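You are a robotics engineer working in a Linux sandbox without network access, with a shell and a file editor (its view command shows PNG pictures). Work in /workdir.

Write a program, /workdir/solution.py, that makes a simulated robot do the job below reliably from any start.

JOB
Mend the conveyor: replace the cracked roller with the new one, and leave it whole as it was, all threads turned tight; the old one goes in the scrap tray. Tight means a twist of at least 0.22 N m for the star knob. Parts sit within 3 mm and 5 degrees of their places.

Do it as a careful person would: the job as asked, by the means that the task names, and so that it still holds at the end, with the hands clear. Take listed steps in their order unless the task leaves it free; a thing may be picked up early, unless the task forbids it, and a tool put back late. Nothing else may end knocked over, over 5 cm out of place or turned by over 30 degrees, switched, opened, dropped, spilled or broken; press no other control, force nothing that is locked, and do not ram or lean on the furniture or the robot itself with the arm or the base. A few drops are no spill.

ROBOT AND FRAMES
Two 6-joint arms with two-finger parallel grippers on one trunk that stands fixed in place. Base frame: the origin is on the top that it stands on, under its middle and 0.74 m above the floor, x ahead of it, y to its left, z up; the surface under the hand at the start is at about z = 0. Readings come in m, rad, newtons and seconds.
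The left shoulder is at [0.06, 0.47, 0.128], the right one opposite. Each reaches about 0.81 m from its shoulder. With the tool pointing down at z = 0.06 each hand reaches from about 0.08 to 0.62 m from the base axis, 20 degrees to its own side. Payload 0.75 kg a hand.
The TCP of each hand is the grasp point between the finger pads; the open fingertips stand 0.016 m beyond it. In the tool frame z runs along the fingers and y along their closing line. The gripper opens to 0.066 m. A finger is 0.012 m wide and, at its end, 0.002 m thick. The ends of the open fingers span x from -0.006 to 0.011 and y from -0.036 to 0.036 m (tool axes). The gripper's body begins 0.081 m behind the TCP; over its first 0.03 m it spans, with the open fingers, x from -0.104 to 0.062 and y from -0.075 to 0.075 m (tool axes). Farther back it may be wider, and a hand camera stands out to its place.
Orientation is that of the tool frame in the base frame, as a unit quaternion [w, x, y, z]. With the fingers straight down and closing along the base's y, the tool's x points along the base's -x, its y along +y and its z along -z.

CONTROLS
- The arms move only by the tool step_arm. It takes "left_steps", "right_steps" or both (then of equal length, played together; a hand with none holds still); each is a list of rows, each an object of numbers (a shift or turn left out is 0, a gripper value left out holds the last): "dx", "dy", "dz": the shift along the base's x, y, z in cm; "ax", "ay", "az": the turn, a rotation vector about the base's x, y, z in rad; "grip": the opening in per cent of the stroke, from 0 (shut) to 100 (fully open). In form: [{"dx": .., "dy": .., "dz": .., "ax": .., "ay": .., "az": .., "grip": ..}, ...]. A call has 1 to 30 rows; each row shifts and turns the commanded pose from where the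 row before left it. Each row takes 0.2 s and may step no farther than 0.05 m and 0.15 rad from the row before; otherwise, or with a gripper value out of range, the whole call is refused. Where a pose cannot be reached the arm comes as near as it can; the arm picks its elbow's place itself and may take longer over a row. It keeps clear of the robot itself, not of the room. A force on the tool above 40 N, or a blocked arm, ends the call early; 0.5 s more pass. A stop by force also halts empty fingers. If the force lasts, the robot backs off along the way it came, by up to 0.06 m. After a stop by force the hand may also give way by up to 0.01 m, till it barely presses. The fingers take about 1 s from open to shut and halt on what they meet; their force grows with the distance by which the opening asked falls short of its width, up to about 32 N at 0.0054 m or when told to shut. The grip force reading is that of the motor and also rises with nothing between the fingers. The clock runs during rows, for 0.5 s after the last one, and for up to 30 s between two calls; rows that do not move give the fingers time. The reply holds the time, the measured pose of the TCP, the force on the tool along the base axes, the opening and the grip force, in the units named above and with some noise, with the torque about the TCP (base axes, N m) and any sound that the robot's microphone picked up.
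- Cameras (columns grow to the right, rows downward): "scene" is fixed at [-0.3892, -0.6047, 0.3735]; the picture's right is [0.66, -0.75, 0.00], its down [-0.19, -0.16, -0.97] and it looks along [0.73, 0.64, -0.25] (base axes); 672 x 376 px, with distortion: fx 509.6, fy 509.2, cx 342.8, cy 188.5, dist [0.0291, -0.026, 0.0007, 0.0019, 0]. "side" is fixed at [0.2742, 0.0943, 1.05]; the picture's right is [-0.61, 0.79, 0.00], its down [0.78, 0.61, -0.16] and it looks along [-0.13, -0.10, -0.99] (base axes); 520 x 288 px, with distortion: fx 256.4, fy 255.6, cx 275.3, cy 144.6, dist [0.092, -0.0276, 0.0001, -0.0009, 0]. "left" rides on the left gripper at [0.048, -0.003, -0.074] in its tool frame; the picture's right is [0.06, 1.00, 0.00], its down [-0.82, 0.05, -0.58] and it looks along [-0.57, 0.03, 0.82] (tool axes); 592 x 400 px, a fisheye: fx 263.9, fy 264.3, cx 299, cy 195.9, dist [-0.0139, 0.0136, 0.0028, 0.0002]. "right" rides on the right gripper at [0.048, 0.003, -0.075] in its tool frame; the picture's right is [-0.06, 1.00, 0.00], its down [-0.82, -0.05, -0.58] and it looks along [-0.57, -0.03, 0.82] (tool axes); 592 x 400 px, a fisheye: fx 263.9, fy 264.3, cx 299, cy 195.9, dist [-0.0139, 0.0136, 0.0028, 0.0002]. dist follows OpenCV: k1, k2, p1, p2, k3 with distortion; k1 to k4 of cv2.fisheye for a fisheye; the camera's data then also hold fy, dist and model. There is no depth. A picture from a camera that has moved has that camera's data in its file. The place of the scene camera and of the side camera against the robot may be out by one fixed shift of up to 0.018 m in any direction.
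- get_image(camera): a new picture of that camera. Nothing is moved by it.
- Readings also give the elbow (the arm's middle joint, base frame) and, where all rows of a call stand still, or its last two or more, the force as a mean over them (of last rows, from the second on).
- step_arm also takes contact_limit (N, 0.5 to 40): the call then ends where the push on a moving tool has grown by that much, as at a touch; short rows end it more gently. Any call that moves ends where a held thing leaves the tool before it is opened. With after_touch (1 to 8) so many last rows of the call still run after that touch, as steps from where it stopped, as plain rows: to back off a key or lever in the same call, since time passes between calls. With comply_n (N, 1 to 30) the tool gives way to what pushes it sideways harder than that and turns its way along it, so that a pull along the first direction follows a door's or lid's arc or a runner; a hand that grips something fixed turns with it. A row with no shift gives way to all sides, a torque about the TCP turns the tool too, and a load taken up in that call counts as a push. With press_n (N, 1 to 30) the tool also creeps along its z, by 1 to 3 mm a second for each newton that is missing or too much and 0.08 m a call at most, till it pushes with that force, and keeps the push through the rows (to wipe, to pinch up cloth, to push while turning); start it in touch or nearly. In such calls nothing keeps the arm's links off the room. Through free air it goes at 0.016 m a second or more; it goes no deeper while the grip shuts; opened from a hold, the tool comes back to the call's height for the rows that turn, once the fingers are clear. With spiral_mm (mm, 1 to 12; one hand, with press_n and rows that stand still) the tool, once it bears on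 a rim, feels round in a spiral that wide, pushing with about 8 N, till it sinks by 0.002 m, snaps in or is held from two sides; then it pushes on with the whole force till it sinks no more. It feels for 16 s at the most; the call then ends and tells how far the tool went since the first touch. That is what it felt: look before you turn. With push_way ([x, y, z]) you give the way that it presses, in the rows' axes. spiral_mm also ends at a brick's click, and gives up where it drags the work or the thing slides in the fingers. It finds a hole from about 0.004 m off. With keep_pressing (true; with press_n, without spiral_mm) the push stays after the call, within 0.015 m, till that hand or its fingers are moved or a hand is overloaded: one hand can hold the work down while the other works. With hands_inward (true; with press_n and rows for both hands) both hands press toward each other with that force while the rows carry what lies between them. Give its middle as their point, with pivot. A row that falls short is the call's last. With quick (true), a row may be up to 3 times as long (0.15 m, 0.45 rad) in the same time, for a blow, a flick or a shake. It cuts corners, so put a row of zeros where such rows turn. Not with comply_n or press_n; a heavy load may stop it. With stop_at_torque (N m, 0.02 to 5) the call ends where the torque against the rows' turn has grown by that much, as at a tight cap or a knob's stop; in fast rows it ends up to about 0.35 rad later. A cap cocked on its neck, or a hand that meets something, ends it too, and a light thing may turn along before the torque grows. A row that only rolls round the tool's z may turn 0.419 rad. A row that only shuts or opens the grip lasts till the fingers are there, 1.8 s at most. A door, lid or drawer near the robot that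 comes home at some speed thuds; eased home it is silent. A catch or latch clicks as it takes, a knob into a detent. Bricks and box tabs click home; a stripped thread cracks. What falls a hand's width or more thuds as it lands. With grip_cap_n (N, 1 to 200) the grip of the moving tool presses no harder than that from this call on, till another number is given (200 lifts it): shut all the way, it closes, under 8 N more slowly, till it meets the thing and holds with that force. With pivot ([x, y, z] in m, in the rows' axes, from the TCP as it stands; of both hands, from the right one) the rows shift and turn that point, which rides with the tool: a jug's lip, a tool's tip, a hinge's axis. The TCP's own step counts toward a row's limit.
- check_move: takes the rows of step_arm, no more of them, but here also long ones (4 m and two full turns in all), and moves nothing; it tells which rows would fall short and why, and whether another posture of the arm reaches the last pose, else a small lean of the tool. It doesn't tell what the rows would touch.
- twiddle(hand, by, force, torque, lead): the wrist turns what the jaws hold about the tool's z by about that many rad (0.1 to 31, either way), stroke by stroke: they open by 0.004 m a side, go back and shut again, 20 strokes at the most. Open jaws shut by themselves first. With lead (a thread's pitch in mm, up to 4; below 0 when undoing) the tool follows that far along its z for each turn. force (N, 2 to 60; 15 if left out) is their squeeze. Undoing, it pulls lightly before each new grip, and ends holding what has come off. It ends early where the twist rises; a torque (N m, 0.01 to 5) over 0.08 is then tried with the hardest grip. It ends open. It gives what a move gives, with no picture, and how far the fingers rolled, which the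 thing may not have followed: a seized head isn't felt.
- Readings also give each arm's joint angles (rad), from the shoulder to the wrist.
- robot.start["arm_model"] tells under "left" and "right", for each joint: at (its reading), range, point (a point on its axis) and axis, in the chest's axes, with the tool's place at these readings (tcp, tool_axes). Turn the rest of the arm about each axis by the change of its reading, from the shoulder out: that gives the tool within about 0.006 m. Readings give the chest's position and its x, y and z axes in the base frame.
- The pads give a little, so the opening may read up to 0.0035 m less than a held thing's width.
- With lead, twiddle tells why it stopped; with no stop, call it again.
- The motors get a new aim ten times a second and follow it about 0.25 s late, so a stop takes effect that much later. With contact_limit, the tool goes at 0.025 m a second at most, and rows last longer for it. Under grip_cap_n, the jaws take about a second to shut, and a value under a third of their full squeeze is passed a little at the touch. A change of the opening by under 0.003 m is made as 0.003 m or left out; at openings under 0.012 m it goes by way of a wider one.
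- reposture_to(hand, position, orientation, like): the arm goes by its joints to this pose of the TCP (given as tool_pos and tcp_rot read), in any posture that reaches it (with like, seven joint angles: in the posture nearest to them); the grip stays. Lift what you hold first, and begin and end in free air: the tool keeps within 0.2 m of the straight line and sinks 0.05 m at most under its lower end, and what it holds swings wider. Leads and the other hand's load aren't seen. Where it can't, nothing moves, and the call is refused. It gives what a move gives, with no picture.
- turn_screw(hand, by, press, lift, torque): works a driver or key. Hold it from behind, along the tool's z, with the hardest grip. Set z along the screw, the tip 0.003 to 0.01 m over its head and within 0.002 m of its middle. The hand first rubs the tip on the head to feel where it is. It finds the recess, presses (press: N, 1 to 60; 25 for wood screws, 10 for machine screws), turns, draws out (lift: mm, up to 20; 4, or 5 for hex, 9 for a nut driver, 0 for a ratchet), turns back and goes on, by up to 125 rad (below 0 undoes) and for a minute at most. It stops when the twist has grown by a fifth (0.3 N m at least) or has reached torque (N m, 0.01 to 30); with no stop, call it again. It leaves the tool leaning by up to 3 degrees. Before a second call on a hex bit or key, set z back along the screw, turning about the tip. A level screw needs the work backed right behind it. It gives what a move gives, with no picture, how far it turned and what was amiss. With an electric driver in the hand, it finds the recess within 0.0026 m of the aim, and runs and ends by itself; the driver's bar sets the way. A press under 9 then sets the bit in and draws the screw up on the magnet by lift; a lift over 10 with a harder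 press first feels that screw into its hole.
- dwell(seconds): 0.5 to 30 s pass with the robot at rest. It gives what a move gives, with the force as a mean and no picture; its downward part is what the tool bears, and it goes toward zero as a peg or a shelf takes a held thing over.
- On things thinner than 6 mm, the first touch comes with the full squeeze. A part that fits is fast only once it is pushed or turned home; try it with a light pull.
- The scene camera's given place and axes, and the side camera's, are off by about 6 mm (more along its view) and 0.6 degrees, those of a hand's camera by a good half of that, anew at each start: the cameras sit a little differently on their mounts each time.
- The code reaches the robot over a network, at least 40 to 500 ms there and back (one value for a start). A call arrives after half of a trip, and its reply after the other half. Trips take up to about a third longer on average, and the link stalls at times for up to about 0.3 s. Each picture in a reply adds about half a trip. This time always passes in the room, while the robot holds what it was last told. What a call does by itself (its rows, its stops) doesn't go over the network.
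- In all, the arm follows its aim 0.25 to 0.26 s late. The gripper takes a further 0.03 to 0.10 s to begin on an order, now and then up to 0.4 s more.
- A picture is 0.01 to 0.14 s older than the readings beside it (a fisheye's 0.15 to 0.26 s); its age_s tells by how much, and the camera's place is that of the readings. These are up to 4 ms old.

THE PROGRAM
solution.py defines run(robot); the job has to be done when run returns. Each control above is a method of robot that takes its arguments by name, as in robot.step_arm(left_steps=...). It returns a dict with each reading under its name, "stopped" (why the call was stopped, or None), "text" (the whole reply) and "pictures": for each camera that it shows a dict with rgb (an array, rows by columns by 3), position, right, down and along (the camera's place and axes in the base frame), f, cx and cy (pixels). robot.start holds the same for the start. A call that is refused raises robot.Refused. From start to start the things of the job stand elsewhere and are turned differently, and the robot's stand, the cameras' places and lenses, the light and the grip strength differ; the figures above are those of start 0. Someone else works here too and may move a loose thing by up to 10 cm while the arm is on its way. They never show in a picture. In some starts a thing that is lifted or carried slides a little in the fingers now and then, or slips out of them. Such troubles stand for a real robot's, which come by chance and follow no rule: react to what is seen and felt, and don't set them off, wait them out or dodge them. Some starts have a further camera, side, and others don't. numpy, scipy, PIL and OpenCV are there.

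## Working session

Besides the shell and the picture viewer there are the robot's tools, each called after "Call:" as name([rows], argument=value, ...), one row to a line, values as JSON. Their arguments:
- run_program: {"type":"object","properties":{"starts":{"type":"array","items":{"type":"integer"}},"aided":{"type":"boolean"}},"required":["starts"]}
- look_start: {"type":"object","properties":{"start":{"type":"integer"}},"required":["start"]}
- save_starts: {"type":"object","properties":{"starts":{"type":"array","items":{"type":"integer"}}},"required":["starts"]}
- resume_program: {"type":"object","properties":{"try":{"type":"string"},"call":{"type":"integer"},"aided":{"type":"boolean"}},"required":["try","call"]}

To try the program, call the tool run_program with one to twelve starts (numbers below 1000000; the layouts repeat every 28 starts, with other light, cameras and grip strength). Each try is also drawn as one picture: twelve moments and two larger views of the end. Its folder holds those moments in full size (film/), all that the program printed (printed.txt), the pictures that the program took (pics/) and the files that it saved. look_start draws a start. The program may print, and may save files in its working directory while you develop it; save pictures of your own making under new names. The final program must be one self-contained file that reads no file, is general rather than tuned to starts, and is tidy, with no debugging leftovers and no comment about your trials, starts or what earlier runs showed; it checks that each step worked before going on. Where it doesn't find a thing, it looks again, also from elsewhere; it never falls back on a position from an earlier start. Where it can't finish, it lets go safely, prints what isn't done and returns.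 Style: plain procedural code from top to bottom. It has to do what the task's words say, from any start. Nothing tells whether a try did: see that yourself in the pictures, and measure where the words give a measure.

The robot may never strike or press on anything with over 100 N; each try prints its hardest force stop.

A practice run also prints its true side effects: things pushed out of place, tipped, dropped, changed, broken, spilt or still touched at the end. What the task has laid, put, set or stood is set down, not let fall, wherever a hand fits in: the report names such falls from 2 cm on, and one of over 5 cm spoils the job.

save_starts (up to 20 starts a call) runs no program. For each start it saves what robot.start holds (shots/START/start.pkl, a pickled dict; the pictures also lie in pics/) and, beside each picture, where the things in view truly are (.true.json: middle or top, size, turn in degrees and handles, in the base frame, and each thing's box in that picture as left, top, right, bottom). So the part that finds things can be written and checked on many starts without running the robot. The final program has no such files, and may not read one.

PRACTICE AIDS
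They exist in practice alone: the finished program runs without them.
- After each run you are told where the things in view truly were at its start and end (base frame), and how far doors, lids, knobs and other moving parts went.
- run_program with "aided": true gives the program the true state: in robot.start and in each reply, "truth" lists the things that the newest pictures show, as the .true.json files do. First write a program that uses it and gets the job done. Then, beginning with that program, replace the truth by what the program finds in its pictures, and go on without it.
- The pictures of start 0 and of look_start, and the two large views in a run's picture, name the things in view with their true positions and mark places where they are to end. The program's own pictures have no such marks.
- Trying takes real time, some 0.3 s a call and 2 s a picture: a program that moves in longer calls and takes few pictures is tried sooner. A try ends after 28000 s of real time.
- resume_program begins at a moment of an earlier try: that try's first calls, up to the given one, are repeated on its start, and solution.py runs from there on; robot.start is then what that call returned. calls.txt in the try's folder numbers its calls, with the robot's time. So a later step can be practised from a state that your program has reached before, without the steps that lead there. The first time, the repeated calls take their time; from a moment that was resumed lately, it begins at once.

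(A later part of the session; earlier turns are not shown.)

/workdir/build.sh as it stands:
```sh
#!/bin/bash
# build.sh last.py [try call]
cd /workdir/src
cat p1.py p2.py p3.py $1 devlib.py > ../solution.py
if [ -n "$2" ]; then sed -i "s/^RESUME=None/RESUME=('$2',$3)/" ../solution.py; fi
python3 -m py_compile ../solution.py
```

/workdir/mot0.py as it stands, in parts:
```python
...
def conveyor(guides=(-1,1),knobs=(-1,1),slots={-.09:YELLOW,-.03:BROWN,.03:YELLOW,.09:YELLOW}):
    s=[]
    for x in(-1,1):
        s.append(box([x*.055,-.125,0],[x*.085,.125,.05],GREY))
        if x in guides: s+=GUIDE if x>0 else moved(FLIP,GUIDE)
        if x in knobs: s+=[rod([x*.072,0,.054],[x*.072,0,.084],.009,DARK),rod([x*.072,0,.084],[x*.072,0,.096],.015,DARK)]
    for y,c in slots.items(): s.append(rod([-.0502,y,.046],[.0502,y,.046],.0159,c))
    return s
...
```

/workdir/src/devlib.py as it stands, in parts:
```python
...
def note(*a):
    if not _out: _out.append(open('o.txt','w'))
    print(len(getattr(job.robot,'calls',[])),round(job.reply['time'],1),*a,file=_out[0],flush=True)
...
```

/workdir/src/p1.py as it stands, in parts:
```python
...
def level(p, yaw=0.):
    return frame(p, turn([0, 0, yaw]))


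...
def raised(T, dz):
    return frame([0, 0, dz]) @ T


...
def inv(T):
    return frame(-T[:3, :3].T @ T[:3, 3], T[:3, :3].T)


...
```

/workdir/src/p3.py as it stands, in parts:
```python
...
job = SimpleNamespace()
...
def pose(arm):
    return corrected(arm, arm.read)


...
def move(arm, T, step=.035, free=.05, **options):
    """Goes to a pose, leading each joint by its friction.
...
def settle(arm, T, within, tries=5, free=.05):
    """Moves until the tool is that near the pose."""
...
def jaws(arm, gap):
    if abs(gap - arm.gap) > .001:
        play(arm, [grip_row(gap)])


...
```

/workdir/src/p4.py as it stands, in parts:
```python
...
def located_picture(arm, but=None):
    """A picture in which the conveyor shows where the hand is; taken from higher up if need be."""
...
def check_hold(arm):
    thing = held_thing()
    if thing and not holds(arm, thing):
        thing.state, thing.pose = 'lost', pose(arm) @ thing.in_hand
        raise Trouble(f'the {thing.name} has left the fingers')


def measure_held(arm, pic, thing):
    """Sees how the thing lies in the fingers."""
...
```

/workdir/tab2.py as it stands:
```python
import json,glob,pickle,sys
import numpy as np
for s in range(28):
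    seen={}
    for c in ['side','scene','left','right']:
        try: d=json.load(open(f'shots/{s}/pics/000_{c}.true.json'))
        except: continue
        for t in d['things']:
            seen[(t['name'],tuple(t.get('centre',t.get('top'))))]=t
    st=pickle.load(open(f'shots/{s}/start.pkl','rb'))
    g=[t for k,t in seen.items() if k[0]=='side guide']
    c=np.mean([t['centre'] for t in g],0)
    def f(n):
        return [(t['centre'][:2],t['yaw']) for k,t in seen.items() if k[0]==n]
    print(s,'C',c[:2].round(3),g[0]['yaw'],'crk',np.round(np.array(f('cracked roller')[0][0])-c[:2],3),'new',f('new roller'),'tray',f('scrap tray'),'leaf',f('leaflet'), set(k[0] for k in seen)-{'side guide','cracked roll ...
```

```bash
cd /workdir && sed -n 471,910p src/p4.py
```

```text
def reach_over(arm, thing):
    """Brings the hand, opened for the thing, just over it and sees exactly where it is now."""
    for _ in range(5):
        use(arm)
        if thing.state == 'lost':
            search(arm, thing)
        elif thing.state == 'seated':
            jaws(arm, thing.opening)
            travel(arm, backed(plan_hold(arm, thing), .045))
            located_picture(arm)
            return
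        else:
            jaws(arm, OPEN)
            travel(arm, backed(plan_hold(arm, thing), .085))
            if look_at(arm, thing):
                jaws(arm, thing.opening)
                travel(arm, backed(plan_hold(arm, thing), .045))
                if look_at(arm, thing):
                    return
    raise Trouble(f'the {thing.name} is not seen clearly')


def close_round(arm, thing, T):
    """Brings the open fingers down round the thing, to this pose, and grips it."""
    if length(apart(pose(arm), T)[:3]) > .015:
        settle(arm, backed(T, .027), .0015, 3)
        move(arm, T, .008, free=.003, contact_limit=25)
    settle(arm, T, .0013, 3, free=.006)
    settle(arm, T, .004, 2, free=.006)
    if length(apart(pose(arm), T)[:3]) > .005:
        raise Trouble(f'the fingers do not get round the {thing.name}')
    # The jaws centre the thing and square it; what is left of the miss stays in the hold.
    x, _, z, _, pitch, _ = apart(np.eye(4), inv(pose(arm)) @ T)
    jaws(arm, max(0, thing.width - .01))
    if not holds(arm, thing):
        raise Trouble(f'the {thing.name} is not in the fingers')
    return frame([x, 0, z], turn([0, pitch, 0]))


def lift(arm, height):
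    move(arm, raised(pose(arm), height), .008, free=.003)
    check_hold(arm)


def draw_clear(arm, guide):
    """Slides a guide that is held by its end away from what it lies against."""
    places = [frame(.03 * turn([0, 0, a])[0]) @ guide.pose for a in np.arange(8) * np.pi / 4]
    place = places[room_for(places, footprint(guide), obstacles()).argmax()]
    move(arm, raised(place, .002) @ inv(guide.in_hand), .008, free=0, contact_limit=20)
    let_go(arm, guide, 'loose', place)


def grasp(arm, thing):
    """Takes a thing from its seat or from wherever it lies. A hold that fails is shunned the next time."""
    reach_over(arm, thing)
    T = plan_hold(arm, thing)
    thing.missed.append(T)
    thing.in_hand = close_round(arm, thing, T) @ thing.in_hand
    note('grasped', thing.name, mm(arm.gap), job.reply[arm.name + '_grasp_force'])  # DEV
    thing.state, thing.missed = 'held', []
    if thing.kind == 'guide' and abs(thing.in_hand[0, 3]) > .04:
        draw_clear(arm, thing)
        raise Trouble(f'the {thing.name} had to be drawn clear first')
    if thing.kind == 'fallen knob':
        vars(thing).update(KINDS['knob'], kind='knob', in_hand=thing.in_hand @ FALLEN)
        lift(arm, thing.clear)
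        lay_aside(arm, thing)
        raise Trouble(f'the {thing.name} had to be stood up first')
    lift(arm, thing.clear)


def lower(arm, T, beyond):
    """Steps down to a pose, and that far beyond it, until the load bears. Gives the height left above the pose."""
    aim, unloaded = pose(arm)[2, 3] - T[2, 3], np.inf
    while True:
        aim -= .004
        stopped = move(arm, raised(T, aim), .005, free=.0022)
        check_hold(arm)
        left, unloaded = pose(arm)[2, 3] - T[2, 3], min(unloaded, arm.force[2])
        note('  lower', mm(aim), mm(apart(T, pose(arm))[:3]), arm.force)  # DEV
        if stopped or aim < -beyond or left - aim > .007 or (left - aim > .002 and arm.force[2] > unloaded + 6):
            return left


def let_go(arm, thing, state, at):
    thing.state, thing.pose = state, at
    play(arm, relax_rows(arm) + [grip_row(thing.opening)])
    move(arm, backed(pose(arm), .045), .012, free=.006)


def aim_load(arm, thing, target):
    """The pose to give the held thing at a target, among those that come to the same."""
    ways = [(target @ S @ inv(thing.in_hand), cost) for S, cost in thing.turns]
    return target @ thing.turns[choose(arm, ways, thing.opening, thing)][0]


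def set_down(arm, thing, target):
    """Lowers the held thing until it rests, and lets go. Keeps it and tells so if it comes to rest too high."""
    T = target @ inv(thing.in_hand)
    move(arm, raised(T, .016), .008, free=.006, contact_limit=20)
    left = lower(arm, T, .02)
    note('laid', thing.name, mm(left))  # DEV
    if left > .012:
        lift(arm, .03)
        return False
    at = pose(arm) @ thing.in_hand
    let_go(arm, thing, 'loose', level(np.r_[at[:2, 3], target[2, 3]], heading(at)))
    return True


def choose_place(arm, thing, reserved):
    """Finds a bare place on the table for a part, easy to reach and with room round it; tells whether there is one."""
    solids = obstacles(thing) + moved(job.conveyor, LEAFLET) + [s for t in reserved for s in moved(t.place, t.solids)]
    local, reach = put(inv(job.conveyor), FLOOR)[..., :2], length(GRID - arm.shoulder[:2])
    free = job.bare & (abs(local) < BENCH - [.03, .05]).all(-1) & (abs(local) > [.085, .125]).any(-1)
    for height in (.003, ROLLER_RADIUS):
        free &= clearance(FLOOR + [0, 0, height], solids) > .001
    free = cv2.distanceTransform(free.astype(np.uint8), cv2.DIST_L2, 5) * CELL
    cells = np.argwhere((free > .01) & (reach > .2) & (reach < .55))
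    at = FLOOR[tuple(cells.T)]
    above = np.min([clearance(at + [0, 0, z], solids) - r for z, r in ((.12, .04), (.17, .09), (.27, .09))], 0)
    cost = .02 * length(at - thing.seat[:3, 3]) + .2 * np.maximum(abs(reach[tuple(cells.T)] - .38) - .12, 0) \
        + .15 * np.maximum(.18 - clearance(at + [0, 0, .2], ROBOT[:2]), 0)
    best = -1, 0, None
    for yaw in np.radians([0, 30, -30, 60, -60, 90, -90]) if thing.kind == 'guide' else (0,):
        start = level([0, 0, thing.rest], heading(thing.seat) + yaw)
        offsets = np.unique(np.round(put(start, footprint(thing))[:, :2] / CELL).astype(int), axis=0)
        index = np.clip(cells[:, None] + offsets, 0, np.array(free.shape) - 1)
        room = np.minimum(free[index[..., 0], index[..., 1]].min(1), above)
        merit = np.minimum(room, .028) - cost - .002 * abs(yaw) - (room < .008)
        if len(merit) and merit.max() > best[0]:
            best = merit.max(), room[merit.argmax()], frame(at[merit.argmax()]) @ start
    thing.place = best[2]
    if thing.place is not None: note('place', thing.name, mm(thing.place[:2, 3]), deg(heading(thing.place)), 'room', mm(best[1]), 'merit', mm(best[0]))  # DEV
    return thing.place is not None


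def reserve_place(arm, thing):
    reserved = [t for t in job.things if t.place is not None and t.state == 'seated' and t is not thing]
    if not (choose_place(arm, thing, reserved) or choose_place(arm, thing, [])):
        raise Trouble(f'there is no room to lay the {thing.name}')


def place_is_bare(arm, thing):
    """Looks past the held thing whether anything has come to its place."""
    pic = picture(arm)
    measure_held(arm, pic, thing)
    taken = cv2.erode(coloured_cells(pic, in_the_way(pic))[0].astype(np.uint8), np.ones((5, 5))) > 0
    job.bare &= ~taken
    known = room_for([thing.place], surface_points(thing), solids_of('loose'))[0]
    return known > .005 and (clearance(FLOOR[taken] + [0, 0, .01], moved(thing.place, thing.solids)) > .02).all()


def lay_aside(arm, thing):
    """Lays the held thing at its place on the table, or at another if that will not do."""
    for _ in range(4):
        if thing.place is None:
            reserve_place(arm, thing)
        target = aim_load(arm, thing, thing.place)
        if travel(arm, raised(target, .055) @ inv(thing.in_hand)) and place_is_bare(arm, thing) \
                and set_down(arm, thing, target):
            return
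        note('PLACE TAKEN')  # DEV
        job.bare &= length(GRID - thing.place[:2, 3]) > .02
        thing.place = None
    raise Trouble(f'no bare place is found for the {thing.name}')


def bring_home(arm, thing, target):
    """Lowers the held thing onto or into its seat; where it stays too high, feels round for the hole or notch."""
    travel(arm, raised(target, thing.clear + .02) @ inv(thing.in_hand))
    measure_held(arm, located_picture(arm), thing)
    for _ in range(4):
        settle(arm, raised(target, thing.clear + .004) @ inv(thing.in_hand), .002, 3)
        measure_held(arm, located_picture(arm), thing)
        T = target @ inv(thing.in_hand)
        settle(arm, raised(T, thing.clear), .0007, free=.006)
        left = lower(arm, T, .003)
        note('home', thing.name, mm(left), mm(apart(target, pose(arm) @ thing.in_hand)[:3]))  # DEV
        if HOME < left < thing.rim + HOME:
            play(arm, [row(np.zeros(6))] * 3, press_n=5, spiral_mm=3)
            check_hold(arm)
            T[:2, 3] = pose(arm)[:2, 3]
            left = lower(arm, T, .003)
            note('home FELT', thing.name, mm(left), mm(apart(target, pose(arm) @ thing.in_hand)[:3]))  # DEV
        if left < HOME:
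            return
        lift(arm, thing.clear + .004 - left)
    raise Trouble(f'the {thing.name} does not go into its seat')


def sits_home(arm, thing):
    """Looks whether a part that was let go sits in its seat."""
    jaws(arm, OPEN)
    T, quality = measure(located_picture(arm, thing), thing, thing.seat, .003, .005)
    off = apart(thing.seat, T)
    note('check', thing.name, round(quality, 2), mm(off[:3]), deg(off[3:]))  # DEV
    return quality > .5 and length(off[:2]) < .003 and abs(off[2]) < .0035 \
        and (thing.kind == 'knob' or length(off[4:]) < .04)


# ---------------------------------------------------------------- the knobs

HALF_STROKE, THREAD_LENGTH = 2.8, .0062


def along_guide(arm, p):
    """Of the two tool poses here whose camera looks along the guide, the one wound back farther."""
    poses = [down(p, heading(job.conveyor) + a) for a in (-np.pi / 2, np.pi / 2)]
    rolls = [joints_for(arm, T)[5] * arm.roll_sense for T in poses]
    return poses[np.argmin([r if abs(r) < ROLL_RANGE - .2 else 9 for r in rolls])]


def reach_knob(arm, knob):
    use(arm)
    jaws(arm, OPEN)
    travel(arm, along_guide(arm, put(knob.seat, [0, 0, KNOB_HEIGHT + .05])))


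def regrip(arm, knob, angle):
    """Opens, rolls the wrist to this angle, centres the fingers on the knob's head and grips it."""
    if play(arm, relax_rows(arm) + [grip_row(knob.opening)] + relax_rows(arm, .003) + roll_rows(arm, angle)):
        raise Trouble(f'the fingers catch beside the {knob.name}')
    close_round(arm, knob, down(put(knob.pose, [0, 0, KNOB_GRIP]), heading(pose(arm)) + np.pi))


def turn_knob(arm, knob, to, step=.41, **options):
    """Rolls the wrist to this angle with the knob, and keeps count of its height on the thread."""
    before = roll(arm)
    stopped = play(arm, roll_rows(arm, to, step), **options)
    knob.rise = min(knob.rise - (roll(arm) - before) * THREAD_PITCH / (2 * np.pi), THREAD_LENGTH)
    knob.pose = raised(knob.seat, max(knob.rise, 0))
    note('turned', round(roll(arm) - before, 2), 'rise', mm(knob.rise), mm(put(inv(knob.seat), pose(arm)[:3, 3])), 'gap', mm(arm.gap), 'twist', round(arm.twist, 2), 'lag', mm((arm.aim - arm.q)[5] * arm.roll_sense), arm.force)  # DEV
    return stopped


def comes_off(arm, knob):
    """Pulls lightly at the gripped knob, and lifts it off if it is free."""
    start = pose(arm)
    for pull in (.005, .011):
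        move(arm, raised(start, pull), free=0)
        note('pull', mm(pull), mm(pose(arm)[2, 3] - start[2, 3]), arm.force)  # DEV
        if pose(arm)[2, 3] < start[2, 3] + pull / 2 or not holds(arm, knob):
            return False
    knob.state, knob.in_hand = 'held', inv(start) @ down(put(knob.pose, [0, 0, KNOB_GRIP]), heading(start) + np.pi) \
        @ inv(knob.holds[0][0])
    lift(arm, knob.clear - .008)
    return True


def unscrew(arm, knob):
    reach_knob(arm, knob)
    located_picture(arm)
    for _ in range(14):
        regrip(arm, knob, HALF_STROKE)
        turn_knob(arm, knob, -HALF_STROKE)
        if knob.rise > THREAD_LENGTH - .001 and comes_off(arm, knob):
            return
    raise Trouble(f'the {knob.name} does not come off')


def start_thread(arm, knob):
    """Sets the held knob on its stud and turns it until a light pull shows that the thread has taken."""
    start = raised(knob.seat, THREAD_LENGTH)
    for _ in range(4):
        T = along_guide(arm, put(start, [0, 0, KNOB_GRIP]))
        bring_home(arm, knob, level(start[:3, 3], heading(T @ knob.in_hand)))
        knob.state, knob.rise = 'seated', THREAD_LENGTH
        turn_knob(arm, knob, HALF_STROKE, .2, stop_at_torque=.2)
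        if not comes_off(arm, knob):
            return
    raise Trouble(f'the thread of the {knob.name} does not take')


def tighten(arm, knob):
    """Turns on in small steps. Tells whether the knob bore the full twist twice running."""
    firm = 0
    for n in range(20):
        turn_knob(arm, knob, arm.aim[5] * arm.roll_sense + (.015 if firm else .05))
        firm = firm + 1 if arm.twist > KNOB_TWIST else 0
        if firm == 2 or (n > 5 and arm.twist < .1):
            break
    return firm == 2


def screw_down(arm, knob):
    """Runs the knob down its thread, slowly near the end, and tightens it."""
    for _ in range(14):
        regrip(arm, knob, -HALF_STROKE)
        if turn_knob(arm, knob, HALF_STROKE, .41 if knob.rise > .002 else .15, stop_at_torque=.15):
            if roll(arm) > HALF_STROKE - .6:
                regrip(arm, knob, 0.)
            if tighten(arm, knob):
                play(arm, relax_rows(arm) + [grip_row(knob.opening)])
                return lift(arm, .045)
    raise Trouble(f'the {knob.name} does not get tight')


# ---------------------------------------------------------------- the steps of the job

def take_off(thing):
    arm = job.fitter
    if thing.state == 'lost':
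        search(arm, thing)
    if thing.state == 'seated':
        (unscrew if thing.kind == 'knob' else grasp)(arm, thing)
        lay_aside(arm, thing)


def lies_in_tray(arm, roller):
    inside = abs(put(inv(job.tray.pose), FLOOR)[..., :2]) < [.085, .045]
    area = table_view(picture(arm), .03)[0][inside.all(-1), roller.sought].sum() * CELL ** 2
    note('in tray', round(area * 1e4, 1))  # DEV
    return area > .0005


def scrap(roller):
    arm, tray = nearer_arm(job.tray.pose), job.tray
    grasp(arm, roller)
    for _ in range(5):
        # The tray is first seen from aside, where the roller does not hide it.
        away = unit(job.conveyor[:2, 3] - tray.pose[:2, 3])
        views = [(down(np.r_[tray.pose[:2, 3] + .15 * away, .19], np.arctan2(away[1], away[0]) + a), 0)
                 for a in (-1.5, 1.5)]
        travel(arm, views[choose(arm, views, arm.gap, roller)][0])
        if not look_at(arm, tray):
            continue
        inside = raised(tray.pose, TRAY_FLOOR + ROLLER_RADIUS)
        travel(arm, raised(aim_load(arm, roller, inside), .065) @ inv(roller.in_hand))
        measure_held(arm, picture(arm), roller)
        if look_at(arm, tray) and set_down(
                arm, roller, aim_load(arm, roller, raised(tray.pose, TRAY_FLOOR + ROLLER_RADIUS))):
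            if lies_in_tray(arm, roller):
                return
            roller.state = 'lost'
            break
    raise Trouble(f'the {roller.name} is not in the {tray.name}')


def put_in(thing):
    arm = job.fitter if thing.kind == 'guide' else nearer_arm(thing.pose, thing.seat)
    grasp(arm, thing)
    bring_home(arm, thing, aim_load(arm, thing, thing.seat))
    let_go(arm, thing, 'seated', thing.seat)
    if not sits_home(arm, thing):
        thing.state = 'lost'
        raise Trouble(f'the {thing.name} does not sit right')


def put_on(knob):
    arm = job.fitter
    if knob.state == 'seated':
        reach_knob(arm, knob)
        located_picture(arm, knob)
    else:
        grasp(arm, knob)
        start_thread(arm, knob)
    screw_down(arm, knob)
    reach_knob(arm, knob)
    if not sits_home(arm, knob) and knob.rise > .0015:
        take_off(knob)
        raise Trouble(f'the {knob.name} was tight before it was down')


def free_hand(arm):
    """Lays aside what the hand holds or, failing that, sets it down right here; then opens and draws back."""
    thing = held_thing()
    if thing:
        try:
            lift(arm, .03)
            return lay_aside(arm, thing)
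        except Trouble:
            if thing.state == 'held':
                lower(arm, raised(pose(arm), thing.rest - (pose(arm) @ thing.in_hand)[2, 3]), .01)
                thing.state, thing.pose = 'lost', pose(arm) @ thing.in_hand
    play(arm, relax_rows(arm) + [grip_row(min(OPEN, arm.gap + .012))])
    move(arm, backed(pose(arm), .05), .012, free=.006)


def persist(step, thing):
    """Does a step, and begins it anew after a trouble."""
    for attempt in range(8):
        try:
            note('=====', step.__name__, thing.name)  # DEV
            if attempt:
                free_hand(job.active)
            return step(thing)
        except Trouble as trouble:
            note('TROUBLE', trouble)  # DEV
            if attempt == 7:
                raise


def plan_job():
    """Finds all the things and gives the steps of the job."""
    slot, pics = survey()
    ends = (('near', -1), ('far', 1))
    knobs = [add_thing(f'{end} knob', 'knob', job.conveyor @ knob_seat(side), rise=0.) for end, side in ends]
    guides = [add_thing(f'{end} guide', 'guide', job.conveyor @ guide_seat(side)) for end, side in ends]
    for y in set(SLOTS) - {slot}:
        add_thing('roller', 'roller', job.conveyor @ roller_seat(y))
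    # The cracked roller only goes in the tray, so it may also be held aslant.
    old = add_thing('cracked roller', 'roller', job.conveyor @ roller_seat(slot), sought=BROWN, holds=[
        (frame([x, 0, 0], turn([0, b, 0])) @ down([0, 0, .008]), 2 * abs(x) + .1 * abs(b))
        for x in (0, -.02, .02) for b in np.radians([0, 12, -12, 24, -24, 34, -34])])
    new, job.tray = add_thing('new roller', 'roller', sought=YELLOW), add_thing('scrap tray', 'tray')
    new.seat = old.seat
    spot(pics, add_thing('cradle', 'cradle'))
    for thing in (new, job.tray):
        if not spot(pics, thing):
            search(job.active, thing)
    job.fitter = nearer_arm(*[knob.seat for knob in knobs])
    for thing in guides + knobs:
        reserve_place(job.fitter, thing)
    return [(take_off, thing) for thing in knobs + guides] + [(scrap, old), (put_in, new)] \
        + [(put_in, guide) for guide in guides[::-1]] + [(put_on, knob) for knob in knobs[::-1]]


def run(robot):
    set_up(robot)
    job.conveyor, job.things, job.active = None, [], job.arms['right']
    steps = None
    try:
        steps = plan_job()
        while steps:
            persist(*steps[0])
            steps.pop(0)
        print('The conveyor is mended.')
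    except (Trouble, robot.Refused) as trouble:
        print(f'Given up: {trouble}. Not done:',
              ', '.join(f'{step.__name__} {thing.name}'.replace('_', ' ') for step, thing in steps or []) or 'all')
    try:
        if steps:
            free_hand(job.active)
        park(job.active)
    except (Trouble, robot.Refused) as trouble:
        print(f'The hand could not be cleared: {trouble}.')
```

```bash
cd /workdir && cat > src/x6.py <<'EOF'
# fault injection: drop the near guide against the conveyor's wall
_lay_aside=lay_aside;_dropped=[]
def lay_aside(arm,thing):
    if thing.name=='near guide' and not _dropped:
        _dropped.append(1)
        rs=np.random.RandomState(int(abs(job.conveyor[:2,3].sum())*1e6)%100000)
        target=job.conveyor@level([-.0905,rs.uniform(-.04,.04),.043],-np.pi/2)
        settle(arm,raised(target,.03)@inv(thing.in_hand),.002)
        measure_held(arm,located_picture(arm),thing)
        settle(arm,target@inv(thing.in_hand),.001,free=.006);note('INJECT drop')
        jaws(arm,.012);move(arm,raised(pose(arm),.03));check_hold(arm)
    return _lay_aside(arm,thing)
_plan_job=plan_job
def plan_job():
    s=_plan_job()
    return [s[0],s[2],(put_in,s[2][1])]
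EOF
./build.sh "p4.py x6.py" && cat tt.sh && python3 tab2.py 2>/dev/null | head -32
```

```text
#!/bin/bash
for r in runs/$1_*; do echo == $r; awk '$1>36' $r/o.txt | grep -E "TROUBLE|FAILED|FELT|PLACE|SHORT|REFUSED|SOUND| spot .* (0\.[5-9][0-9]*|1.0) \[|in seat|STOP.*(force on|blocked|left the)" | cut -c1-150 | head -${2:-14}; done
0 C [ 0.23 -0.02] -90.0 crk [ 0.   -0.03] new [([0.205, -0.339], -60.0)] tray [([0.36, 0.293], -60.0)] leaf [([0.523, -0.06], -90.0)] set() True
1 C [ 0.28 -0.12] -90.0 crk [ 0.   -0.03] new [([0.416, -0.327], -156.0)] tray [([0.237, 0.168], -59.0)] leaf [([0.601, -0.091], -90.0)] set() True
2 C [ 0.23 -0.12] -90.0 crk [ 0.   -0.03] new [([0.373, -0.086], -171.0)] tray [([0.228, 0.159], -67.0)] leaf [([0.535, -0.214], -96.0)] set() True
3 C [ 0.18 -0.07] -90.0 crk [ 0.   -0.03] new [([0.041, -0.256], -71.0)] tray [([0.24, 0.195], -70.0)] leaf [([0.444, -0.15], -104.0)] set() True
4 C [ 0.18 -0.02] -90.0 crk [ 0.   -0.03] new [([0.055, -0.194], 137.0)] tray [([0.246, 0.254], -97.0)] leaf [([0.467, -0.084], -93.0)] set() True
5 C [ 0.18 -0.12] -90.0 crk [ 0.   -0.03] new [([0.201, -0.29], -90.0)] tray [([0.242, 0.165], -100.0)] leaf [([0.43, -0.23], -91.0)] set() True
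6 C [0.18 0.03] -90.0 crk [ 0.   -0.03] new [([0.242, -0.268], 58.0)] tray [([0.235, 0.351], -121.0)] leaf [([0.43, -0.06], -93.0)] set() True
7 C [0.18 0.08] -90.0 crk [ 0.   -0.03] new [([0.253, -0.111], 78.0)] tray [([0.267, 0.385], -113.0)] leaf [] set() True
8 C [0.28 0.08] -90.0 crk [ 0.   -0.03] new [([0.36, -0.102], -106.0)] tray [([0.25, 0.401], -97.0)] leaf [([0.548, 0.124], -91.0)] set() True
9 C [ 0.33 -0.07] -90.0 crk [ 0.   -0.03] new [([0.351, -0.376], -135.0)] tray [([0.28, 0.232], -86.0)] leaf [([0.607, -0.16], -84.0)] set() True
10 C [ 0.28 -0.07] -90.0 crk [ 0.   -0.03] new [([0.43, -0.138], -180.0)] tray [([0.343, 0.256], -99.0)] leaf [([0.59, -0.107], -87.0)] set() True
11 C [ 0.18 -0.02] -90.0 crk [ 0.   -0.03] new [([0.302, -0.07], 179.0)] tray [([0.268, 0.211], -117.0)] leaf [([0.446, -0.151], -93.0)] set() True
12 C [ 0.33 -0.12] -90.0 crk [ 0.   -0.03] new [([0.483, -0.194], -3.0)] tray [([0.303, 0.165], -80.0)] leaf [([0.632, -0.198], -91.0)] set() True
13 C [ 0.28 -0.02] -90.0 crk [ 0.   -0.03] new [([0.299, -0.187], 75.0)] tray [([0.364, 0.227], -95.0)] leaf [([0.564, 0.004], -95.0)] set() True
14 C [0.23 0.03] -90.0 crk [ 0.   -0.03] new [([0.282, -0.156], 78.0)] tray [([0.399, 0.3], -60.0)] leaf [([0.504, -0.056], -93.0)] set() True
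15 C [ 0.28 -0.02] -90.0 crk [ 0.   -0.03] new [([0.251, -0.319], 75.0)] tray [([0.31, 0.311], -56.0)] leaf [([0.547, -0.048], -91.0)] set() True
16 C [ 0.18 -0.07] -90.0 crk [ 0.   -0.03] new [([0.21, -0.415], -120.0)] tray [([0.168, 0.19], -91.0)] leaf [([0.452, -0.081], -88.0)] set() True
17 C [0.28 0.03] -90.0 crk [ 0.   -0.03] new [([0.374, -0.306], 46.0)] tray [([0.329, 0.35], -80.0)] leaf [([0.545, 0.044], -91.0)] set() True
18 C [ 0.28 -0.02] -90.0 crk [ 0.   -0.03] new [([0.106, -0.281], 122.0)] tray [([0.4, 0.228], -61.0)] leaf [([0.564, -0.163], -83.0)] set() True
19 C [0.28 0.03] -90.0 crk [ 0.   -0.03] new [([0.142, 0.013], 6.0)] tray [([0.345, 0.356], -62.0)] leaf [([0.571, 0.052], -84.0)] set() True
20 C [0.18 0.03] -90.0 crk [ 0.   -0.03] new [([0.186, -0.28], -65.0)] tray [([0.343, 0.298], -62.0)] leaf [([0.444, -0.074], -75.0)] set() True
21 C [ 0.18 -0.12] -90.0 crk [ 0.   -0.03] new [([0.132, -0.273], -107.0)] tray [] leaf [([0.471, -0.157], -94.0)] set() True
22 C [0.23 0.03] -90.0 crk [ 0.   -0.03] new [([0.255, -0.327], 111.0)] tray [([0.259, 0.354], -65.0)] leaf [([0.476, -0.06], -93.0)] set() True
23 C [ 0.18 -0.02] -90.0 crk [ 0.   -0.03] new [([0.004, -0.199], 69.0)] tray [([0.137, 0.241], -59.0)] leaf [([0.45, -0.063], -90.0)] set() True
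24 C [0.33 0.08] -90.0 crk [ 0.   -0.03] new [([0.164, -0.122], 92.0)] tray [([0.377, 0.334], -107.0)] leaf [([0.636, 0.076], -86.0)] set() True
25 C [ 0.33 -0.02] -90.0 crk [ 0.   -0.03] new [([0.119, -0.168], 13.0)] tray [([0.288, 0.217], -64.0)] leaf [([0.559, -0.132], -96.0)] set() True
26 C [0.33 0.08] -90.0 crk [ 0.   -0.03] new [([0.387, -0.23], 39.0)] tray [([0.388, 0.409], -120.0)] leaf [([0.566, -0.07], -88.0)] set() True
27 C [ 0.23 -0.12] -90.0 crk [ 0.   -0.03] new [([0.078, -0.142], -6.0)] tray [([0.417, 0.15], -101.0)] leaf [([0.471, -0.184], -94.0)] set() True
```

Call:
run_program(starts=[122,0,16,12,5,21], aided=true)

```text
start 122: the program ran to its end; ended at 386 s after 218 calls; force stops 8, the hardest at 49 N; side effects: none; picture: runs/029_start122/film.png
truly, at the start (base frame, m): yellow roller middle [0.28, 0.02, 0.046], turned -90.0 degrees; yellow roller middle [0.28, -0.04, 0.046], turned -90.0 degrees; new roller middle [0.43, -0.138, 0.016], turned -180.0 degrees; yellow roller middle [0.28, -0.16, 0.046], turned -90.0 degrees; side guide middle [0.35, -0.07, 0.063], turned -90.0 degrees; side guide middle [0.21, -0.07, 0.063], turned 90.0 degrees; star knob middle [0.352, -0.071, 0.075], turned -90.0 degrees; star knob middle [0.208, -0.071, 0.075], turned -90.0 degrees; cracked roller middle [0.28, -0.1, 0.046], turned -90.0 degrees; scrap top [0.343, 0.256, 0.004], turned -99.0 degrees; leaflet middle [0.59, -0.107, 0.133], turned -87.0 degrees; scrap tray middle [0.343, 0.256, 0.018], turned -99.0 degrees
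truly, at the end (base frame, m): yellow roller middle [0.28, 0.02, 0.046], turned -90.0 degrees; yellow roller middle [0.28, -0.04, 0.046], turned -90.0 degrees; new roller middle [0.43, -0.138, 0.016], turned -180.0 degrees; yellow roller middle [0.28, -0.16, 0.046], turned -90.0 degrees; side guide middle [0.35, -0.07, 0.063], turned -90.0 degrees; side guide middle [0.177, -0.071, 0.013], turned 90.0 degrees; star knob middle [0.352, -0.071, 0.075], turned -90.0 degrees; star knob middle [-0.003, -0.199, 0.021], turned -12.0 degrees; cracked roller middle [0.28, -0.1, 0.046], turned -90.0 degrees; scrap top [0.343, 0.256, 0.004], turned -99.0 degrees; scrap tray middle [0.343, 0.256, 0.018], turned -99.0 degrees; leaflet middle [0.59, -0.107, 0.133], turned -87.0 degrees
Given up: the right hand has met something. Not done: put in near guide
real 500 cpu 34 pics 27

start 0: the program ran to its end; ended at 240 s after 150 calls; force stops 0; side effects: none; picture: runs/029_start0/film.png
truly, at the start (base frame, m): yellow roller middle [0.23, 0.07, 0.046], turned -90.0 degrees; yellow roller middle [0.23, 0.01, 0.046], turned -90.0 degrees; new roller middle [0.205, -0.339, 0.016], turned -60.0 degrees; yellow roller middle [0.23, -0.11, 0.046], turned -90.0 degrees; side guide middle [0.3, -0.02, 0.063], turned -90.0 degrees; side guide middle [0.16, -0.02, 0.063], turned 90.0 degrees; star knob middle [0.302, -0.021, 0.075], turned -90.0 degrees; star knob middle [0.158, -0.021, 0.075], turned -90.0 degrees; cracked roller middle [0.23, -0.05, 0.046], turned -90.0 degrees; scrap top [0.36, 0.293, 0.004], turned -60.0 degrees; scrap tray middle [0.36, 0.293, 0.018], turned -60.0 degrees; leaflet middle [0.523, -0.06, 0.133], turned -90.0 degrees
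truly, at the end (base frame, m): yellow roller middle [0.23, 0.07, 0.046], turned -90.0 degrees; yellow roller middle [0.23, 0.01, 0.046], turned -90.0 degrees; new roller middle [0.205, -0.339, 0.016], turned -60.0 degrees; yellow roller middle [0.23, -0.11, 0.046], turned -90.0 degrees; side guide middle [0.3, -0.02, 0.063], turned -90.0 degrees; side guide middle [0.16, -0.02, 0.063], turned 90.0 degrees; star knob middle [0.302, -0.021, 0.075], turned -90.0 degrees; star knob middle [0.002, -0.194, 0.021], turned -21.0 degrees; cracked roller middle [0.23, -0.05, 0.046], turned -90.0 degrees; scrap top [0.36, 0.293, 0.004], turned -60.0 degrees; scrap tray middle [0.36, 0.293, 0.018], turned -60.0 degrees; leaflet middle [0.523, -0.06, 0.133], turned -90.0 degrees
The conveyor is mended.
real 349 cpu 29 pics 18

start 16: the program ran to its end; ended at 391 s after 226 calls; force stops 7, the hardest at 50 N; side effects: none; picture: runs/029_start16/film.png
truly, at the start (base frame, m): yellow roller middle [0.18, 0.02, 0.046], turned -90.0 degrees; yellow roller middle [0.18, -0.04, 0.046], turned -90.0 degrees; new roller middle [0.21, -0.415, 0.016], turned -120.0 degrees; yellow roller middle [0.18, -0.16, 0.046], turned -90.0 degrees; side guide middle [0.25, -0.07, 0.063], turned -90.0 degrees; side guide middle [0.11, -0.07, 0.063], turned 90.0 degrees; star knob middle [0.252, -0.071, 0.075], turned -90.0 degrees; star knob middle [0.108, -0.071, 0.075], turned -90.0 degrees; cracked roller middle [0.18, -0.1, 0.046], turned -90.0 degrees; scrap top [0.168, 0.19, 0.004], turned -91.0 degrees; leaflet middle [0.452, -0.081, 0.133], turned -88.0 degrees; scrap tray middle [0.168, 0.19, 0.018], turned -91.0 degrees
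truly, at the end (base frame, m): yellow roller middle [0.18, 0.02, 0.046], turned -90.0 degrees; yellow roller middle [0.18, -0.04, 0.046], turned -90.0 degrees; new roller middle [0.21, -0.415, 0.016], turned -120.0 degrees; yellow roller middle [0.18, -0.16, 0.046], turned -90.0 degrees; side guide middle [0.25, -0.07, 0.063], turned -90.0 degrees; side guide middle [0.071, -0.043, 0.013], turned 90.0 degrees; star knob middle [0.252, -0.071, 0.075], turned -90.0 degrees; star knob middle [-0.111, -0.196, 0.021], turned -28.0 degrees; cracked roller middle [0.18, -0.1, 0.046], turned -90.0 degrees; scrap top [0.168, 0.19, 0.004], turned -91.0 degrees; scrap tray middle [0.168, 0.19, 0.018], turned -91.0 degrees; leaflet middle [0.452, -0.081, 0.133], turned -88.0 degrees
Given up: the right hand has met something. Not done: put in near guide
real 525 cpu 39 pics 28

start 12: the program ran to its end; ended at 412 s after 301 calls; force stops 1, the hardest at 45 N; side effects: none; picture: runs/029_start12/film.png
truly, at the start (base frame, m): yellow roller middle [0.33, -0.03, 0.046], turned -90.0 degrees; yellow roller middle [0.33, -0.09, 0.046], turned -90.0 degrees; new roller middle [0.483, -0.194, 0.016], turned -3.0 degrees; yellow roller middle [0.33, -0.21, 0.046], turned -90.0 degrees; side guide middle [0.4, -0.12, 0.063], turned -90.0 degrees; side guide middle [0.26, -0.12, 0.063], turned 90.0 degrees; star knob middle [0.402, -0.121, 0.075], turned -90.0 degrees; star knob middle [0.258, -0.121, 0.075], turned -90.0 degrees; cracked roller middle [0.33, -0.15, 0.046], turned -90.0 degrees; scrap top [0.303, 0.165, 0.004], turned -80.0 degrees; scrap tray middle [0.303, 0.165, 0.018], turned -80.0 degrees; leaflet middle [0.632, -0.198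, 0.133], turned -91.0 degrees
truly, at the end (base frame, m): yellow roller middle [0.33, -0.03, 0.046], turned -90.0 degrees; yellow roller middle [0.33, -0.09, 0.046], turned -90.0 degrees; new roller middle [0.483, -0.194, 0.016], turned -3.0 degrees; yellow roller middle [0.33, -0.21, 0.046], turned -90.0 degrees; side guide middle [0.4, -0.12, 0.063], turned -90.0 degrees; side guide middle [0.26, -0.12, 0.063], turned 90.0 degrees; star knob middle [0.402, -0.121, 0.075], turned -90.0 degrees; star knob middle [0.046, -0.177, 0.021], turned -5.0 degrees; cracked roller middle [0.33, -0.15, 0.046], turned -90.0 degrees; scrap top [0.303, 0.165, 0.004], turned -80.0 degrees; scrap tray middle [0.303, 0.165, 0.018], turned -80.0 degrees; leaflet middle [0.632, -0.198, 0.133], turned -91.0 degrees
The conveyor is mended.
real 566 cpu 40 pics 34

start 5: the program ran to its end; ended at 312 s after 225 calls; force stops 11, the hardest at 59 N; side effects: none; picture: runs/029_start5/film.png
truly, at the start (base frame, m): yellow roller middle [0.18, -0.03, 0.046], turned -90.0 degrees; yellow roller middle [0.18, -0.09, 0.046], turned -90.0 degrees; new roller middle [0.201, -0.29, 0.016], turned -90.0 degrees; yellow roller middle [0.18, -0.21, 0.046], turned -90.0 degrees; side guide middle [0.25, -0.12, 0.063], turned -90.0 degrees; side guide middle [0.11, -0.12, 0.063], turned 90.0 degrees; star knob middle [0.252, -0.121, 0.075], turned -90.0 degrees; star knob middle [0.108, -0.121, 0.075], turned -90.0 degrees; cracked roller middle [0.18, -0.15, 0.046], turned -90.0 degrees; scrap top [0.242, 0.165, 0.004], turned -100.0 degrees; leaflet middle [0.43, -0.23, 0.133], turned -91.0 degrees; scrap tray middle [0.242, 0.165, 0.018], turned -100.0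 degrees
truly, at the end (base frame, m): yellow roller middle [0.18, -0.03, 0.046], turned -90.0 degrees; yellow roller middle [0.18, -0.09, 0.046], turned -90.0 degrees; new roller middle [0.201, -0.29, 0.016], turned -90.0 degrees; yellow roller middle [0.18, -0.21, 0.046], turned -90.0 degrees; side guide middle [0.25, -0.12, 0.063], turned -90.0 degrees; side guide middle [0.071, -0.154, 0.013], turned 91.0 degrees; star knob middle [0.252, -0.121, 0.075], turned -90.0 degrees; star knob middle [-0.106, -0.189, 0.021], turned -29.0 degrees; cracked roller middle [0.18, -0.15, 0.046], turned -90.0 degrees; scrap top [0.242, 0.165, 0.004], turned -100.0 degrees; leaflet middle [0.43, -0.23, 0.133], turned -91.0 degrees; scrap tray middle [0.242, 0.165, 0.018], turned -100.0 degrees
Given up: the right hand has met something. Not done: put in near guide
real 448 cpu 33 pics 27

start 21: the program ran to its end; ended at 300 s after 207 calls; force stops 8, the hardest at 54 N; side effects: none; picture: runs/029_start21/film.png
truly, at the start (base frame, m): yellow roller middle [0.18, -0.03, 0.046], turned -90.0 degrees; yellow roller middle [0.18, -0.09, 0.046], turned -90.0 degrees; new roller middle [0.132, -0.273, 0.016], turned -107.0 degrees; yellow roller middle [0.18, -0.21, 0.046], turned -90.0 degrees; side guide middle [0.25, -0.12, 0.063], turned -90.0 degrees; side guide middle [0.11, -0.12, 0.063], turned 90.0 degrees; star knob middle [0.252, -0.121, 0.075], turned -90.0 degrees; star knob middle [0.108, -0.121, 0.075], turned -90.0 degrees; cracked roller middle [0.18, -0.15, 0.046], turned -90.0 degrees; scrap top [0.269, 0.1, 0.004], turned -93.0 degrees; leaflet middle [0.471, -0.157, 0.133], turned -94.0 degrees
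truly, at the end (base frame, m): yellow roller middle [0.18, -0.03, 0.046], turned -90.0 degrees; yellow roller middle [0.18, -0.09, 0.046], turned -90.0 degrees; new roller middle [0.132, -0.273, 0.016], turned -107.0 degrees; yellow roller middle [0.18, -0.21, 0.046], turned -90.0 degrees; side guide middle [0.25, -0.12, 0.063], turned -90.0 degrees; side guide middle [0.076, -0.112, 0.013], turned 90.0 degrees; star knob middle [0.252, -0.121, 0.075], turned -90.0 degrees; star knob middle [-0.106, -0.188, 0.021], turned -25.0 degrees; cracked roller middle [0.18, -0.15, 0.046], turned -90.0 degrees; scrap top [0.269, 0.1, 0.004], turned -93.0 degrees; leaflet middle [0.471, -0.157, 0.133], turned -94.0 degrees; scrap tray middle [0.269, 0.1, 0.018], turned -93.0 degrees
Given up: the right hand has met something. Not done: put in near guide
real 426 cpu 33 pics 27
```

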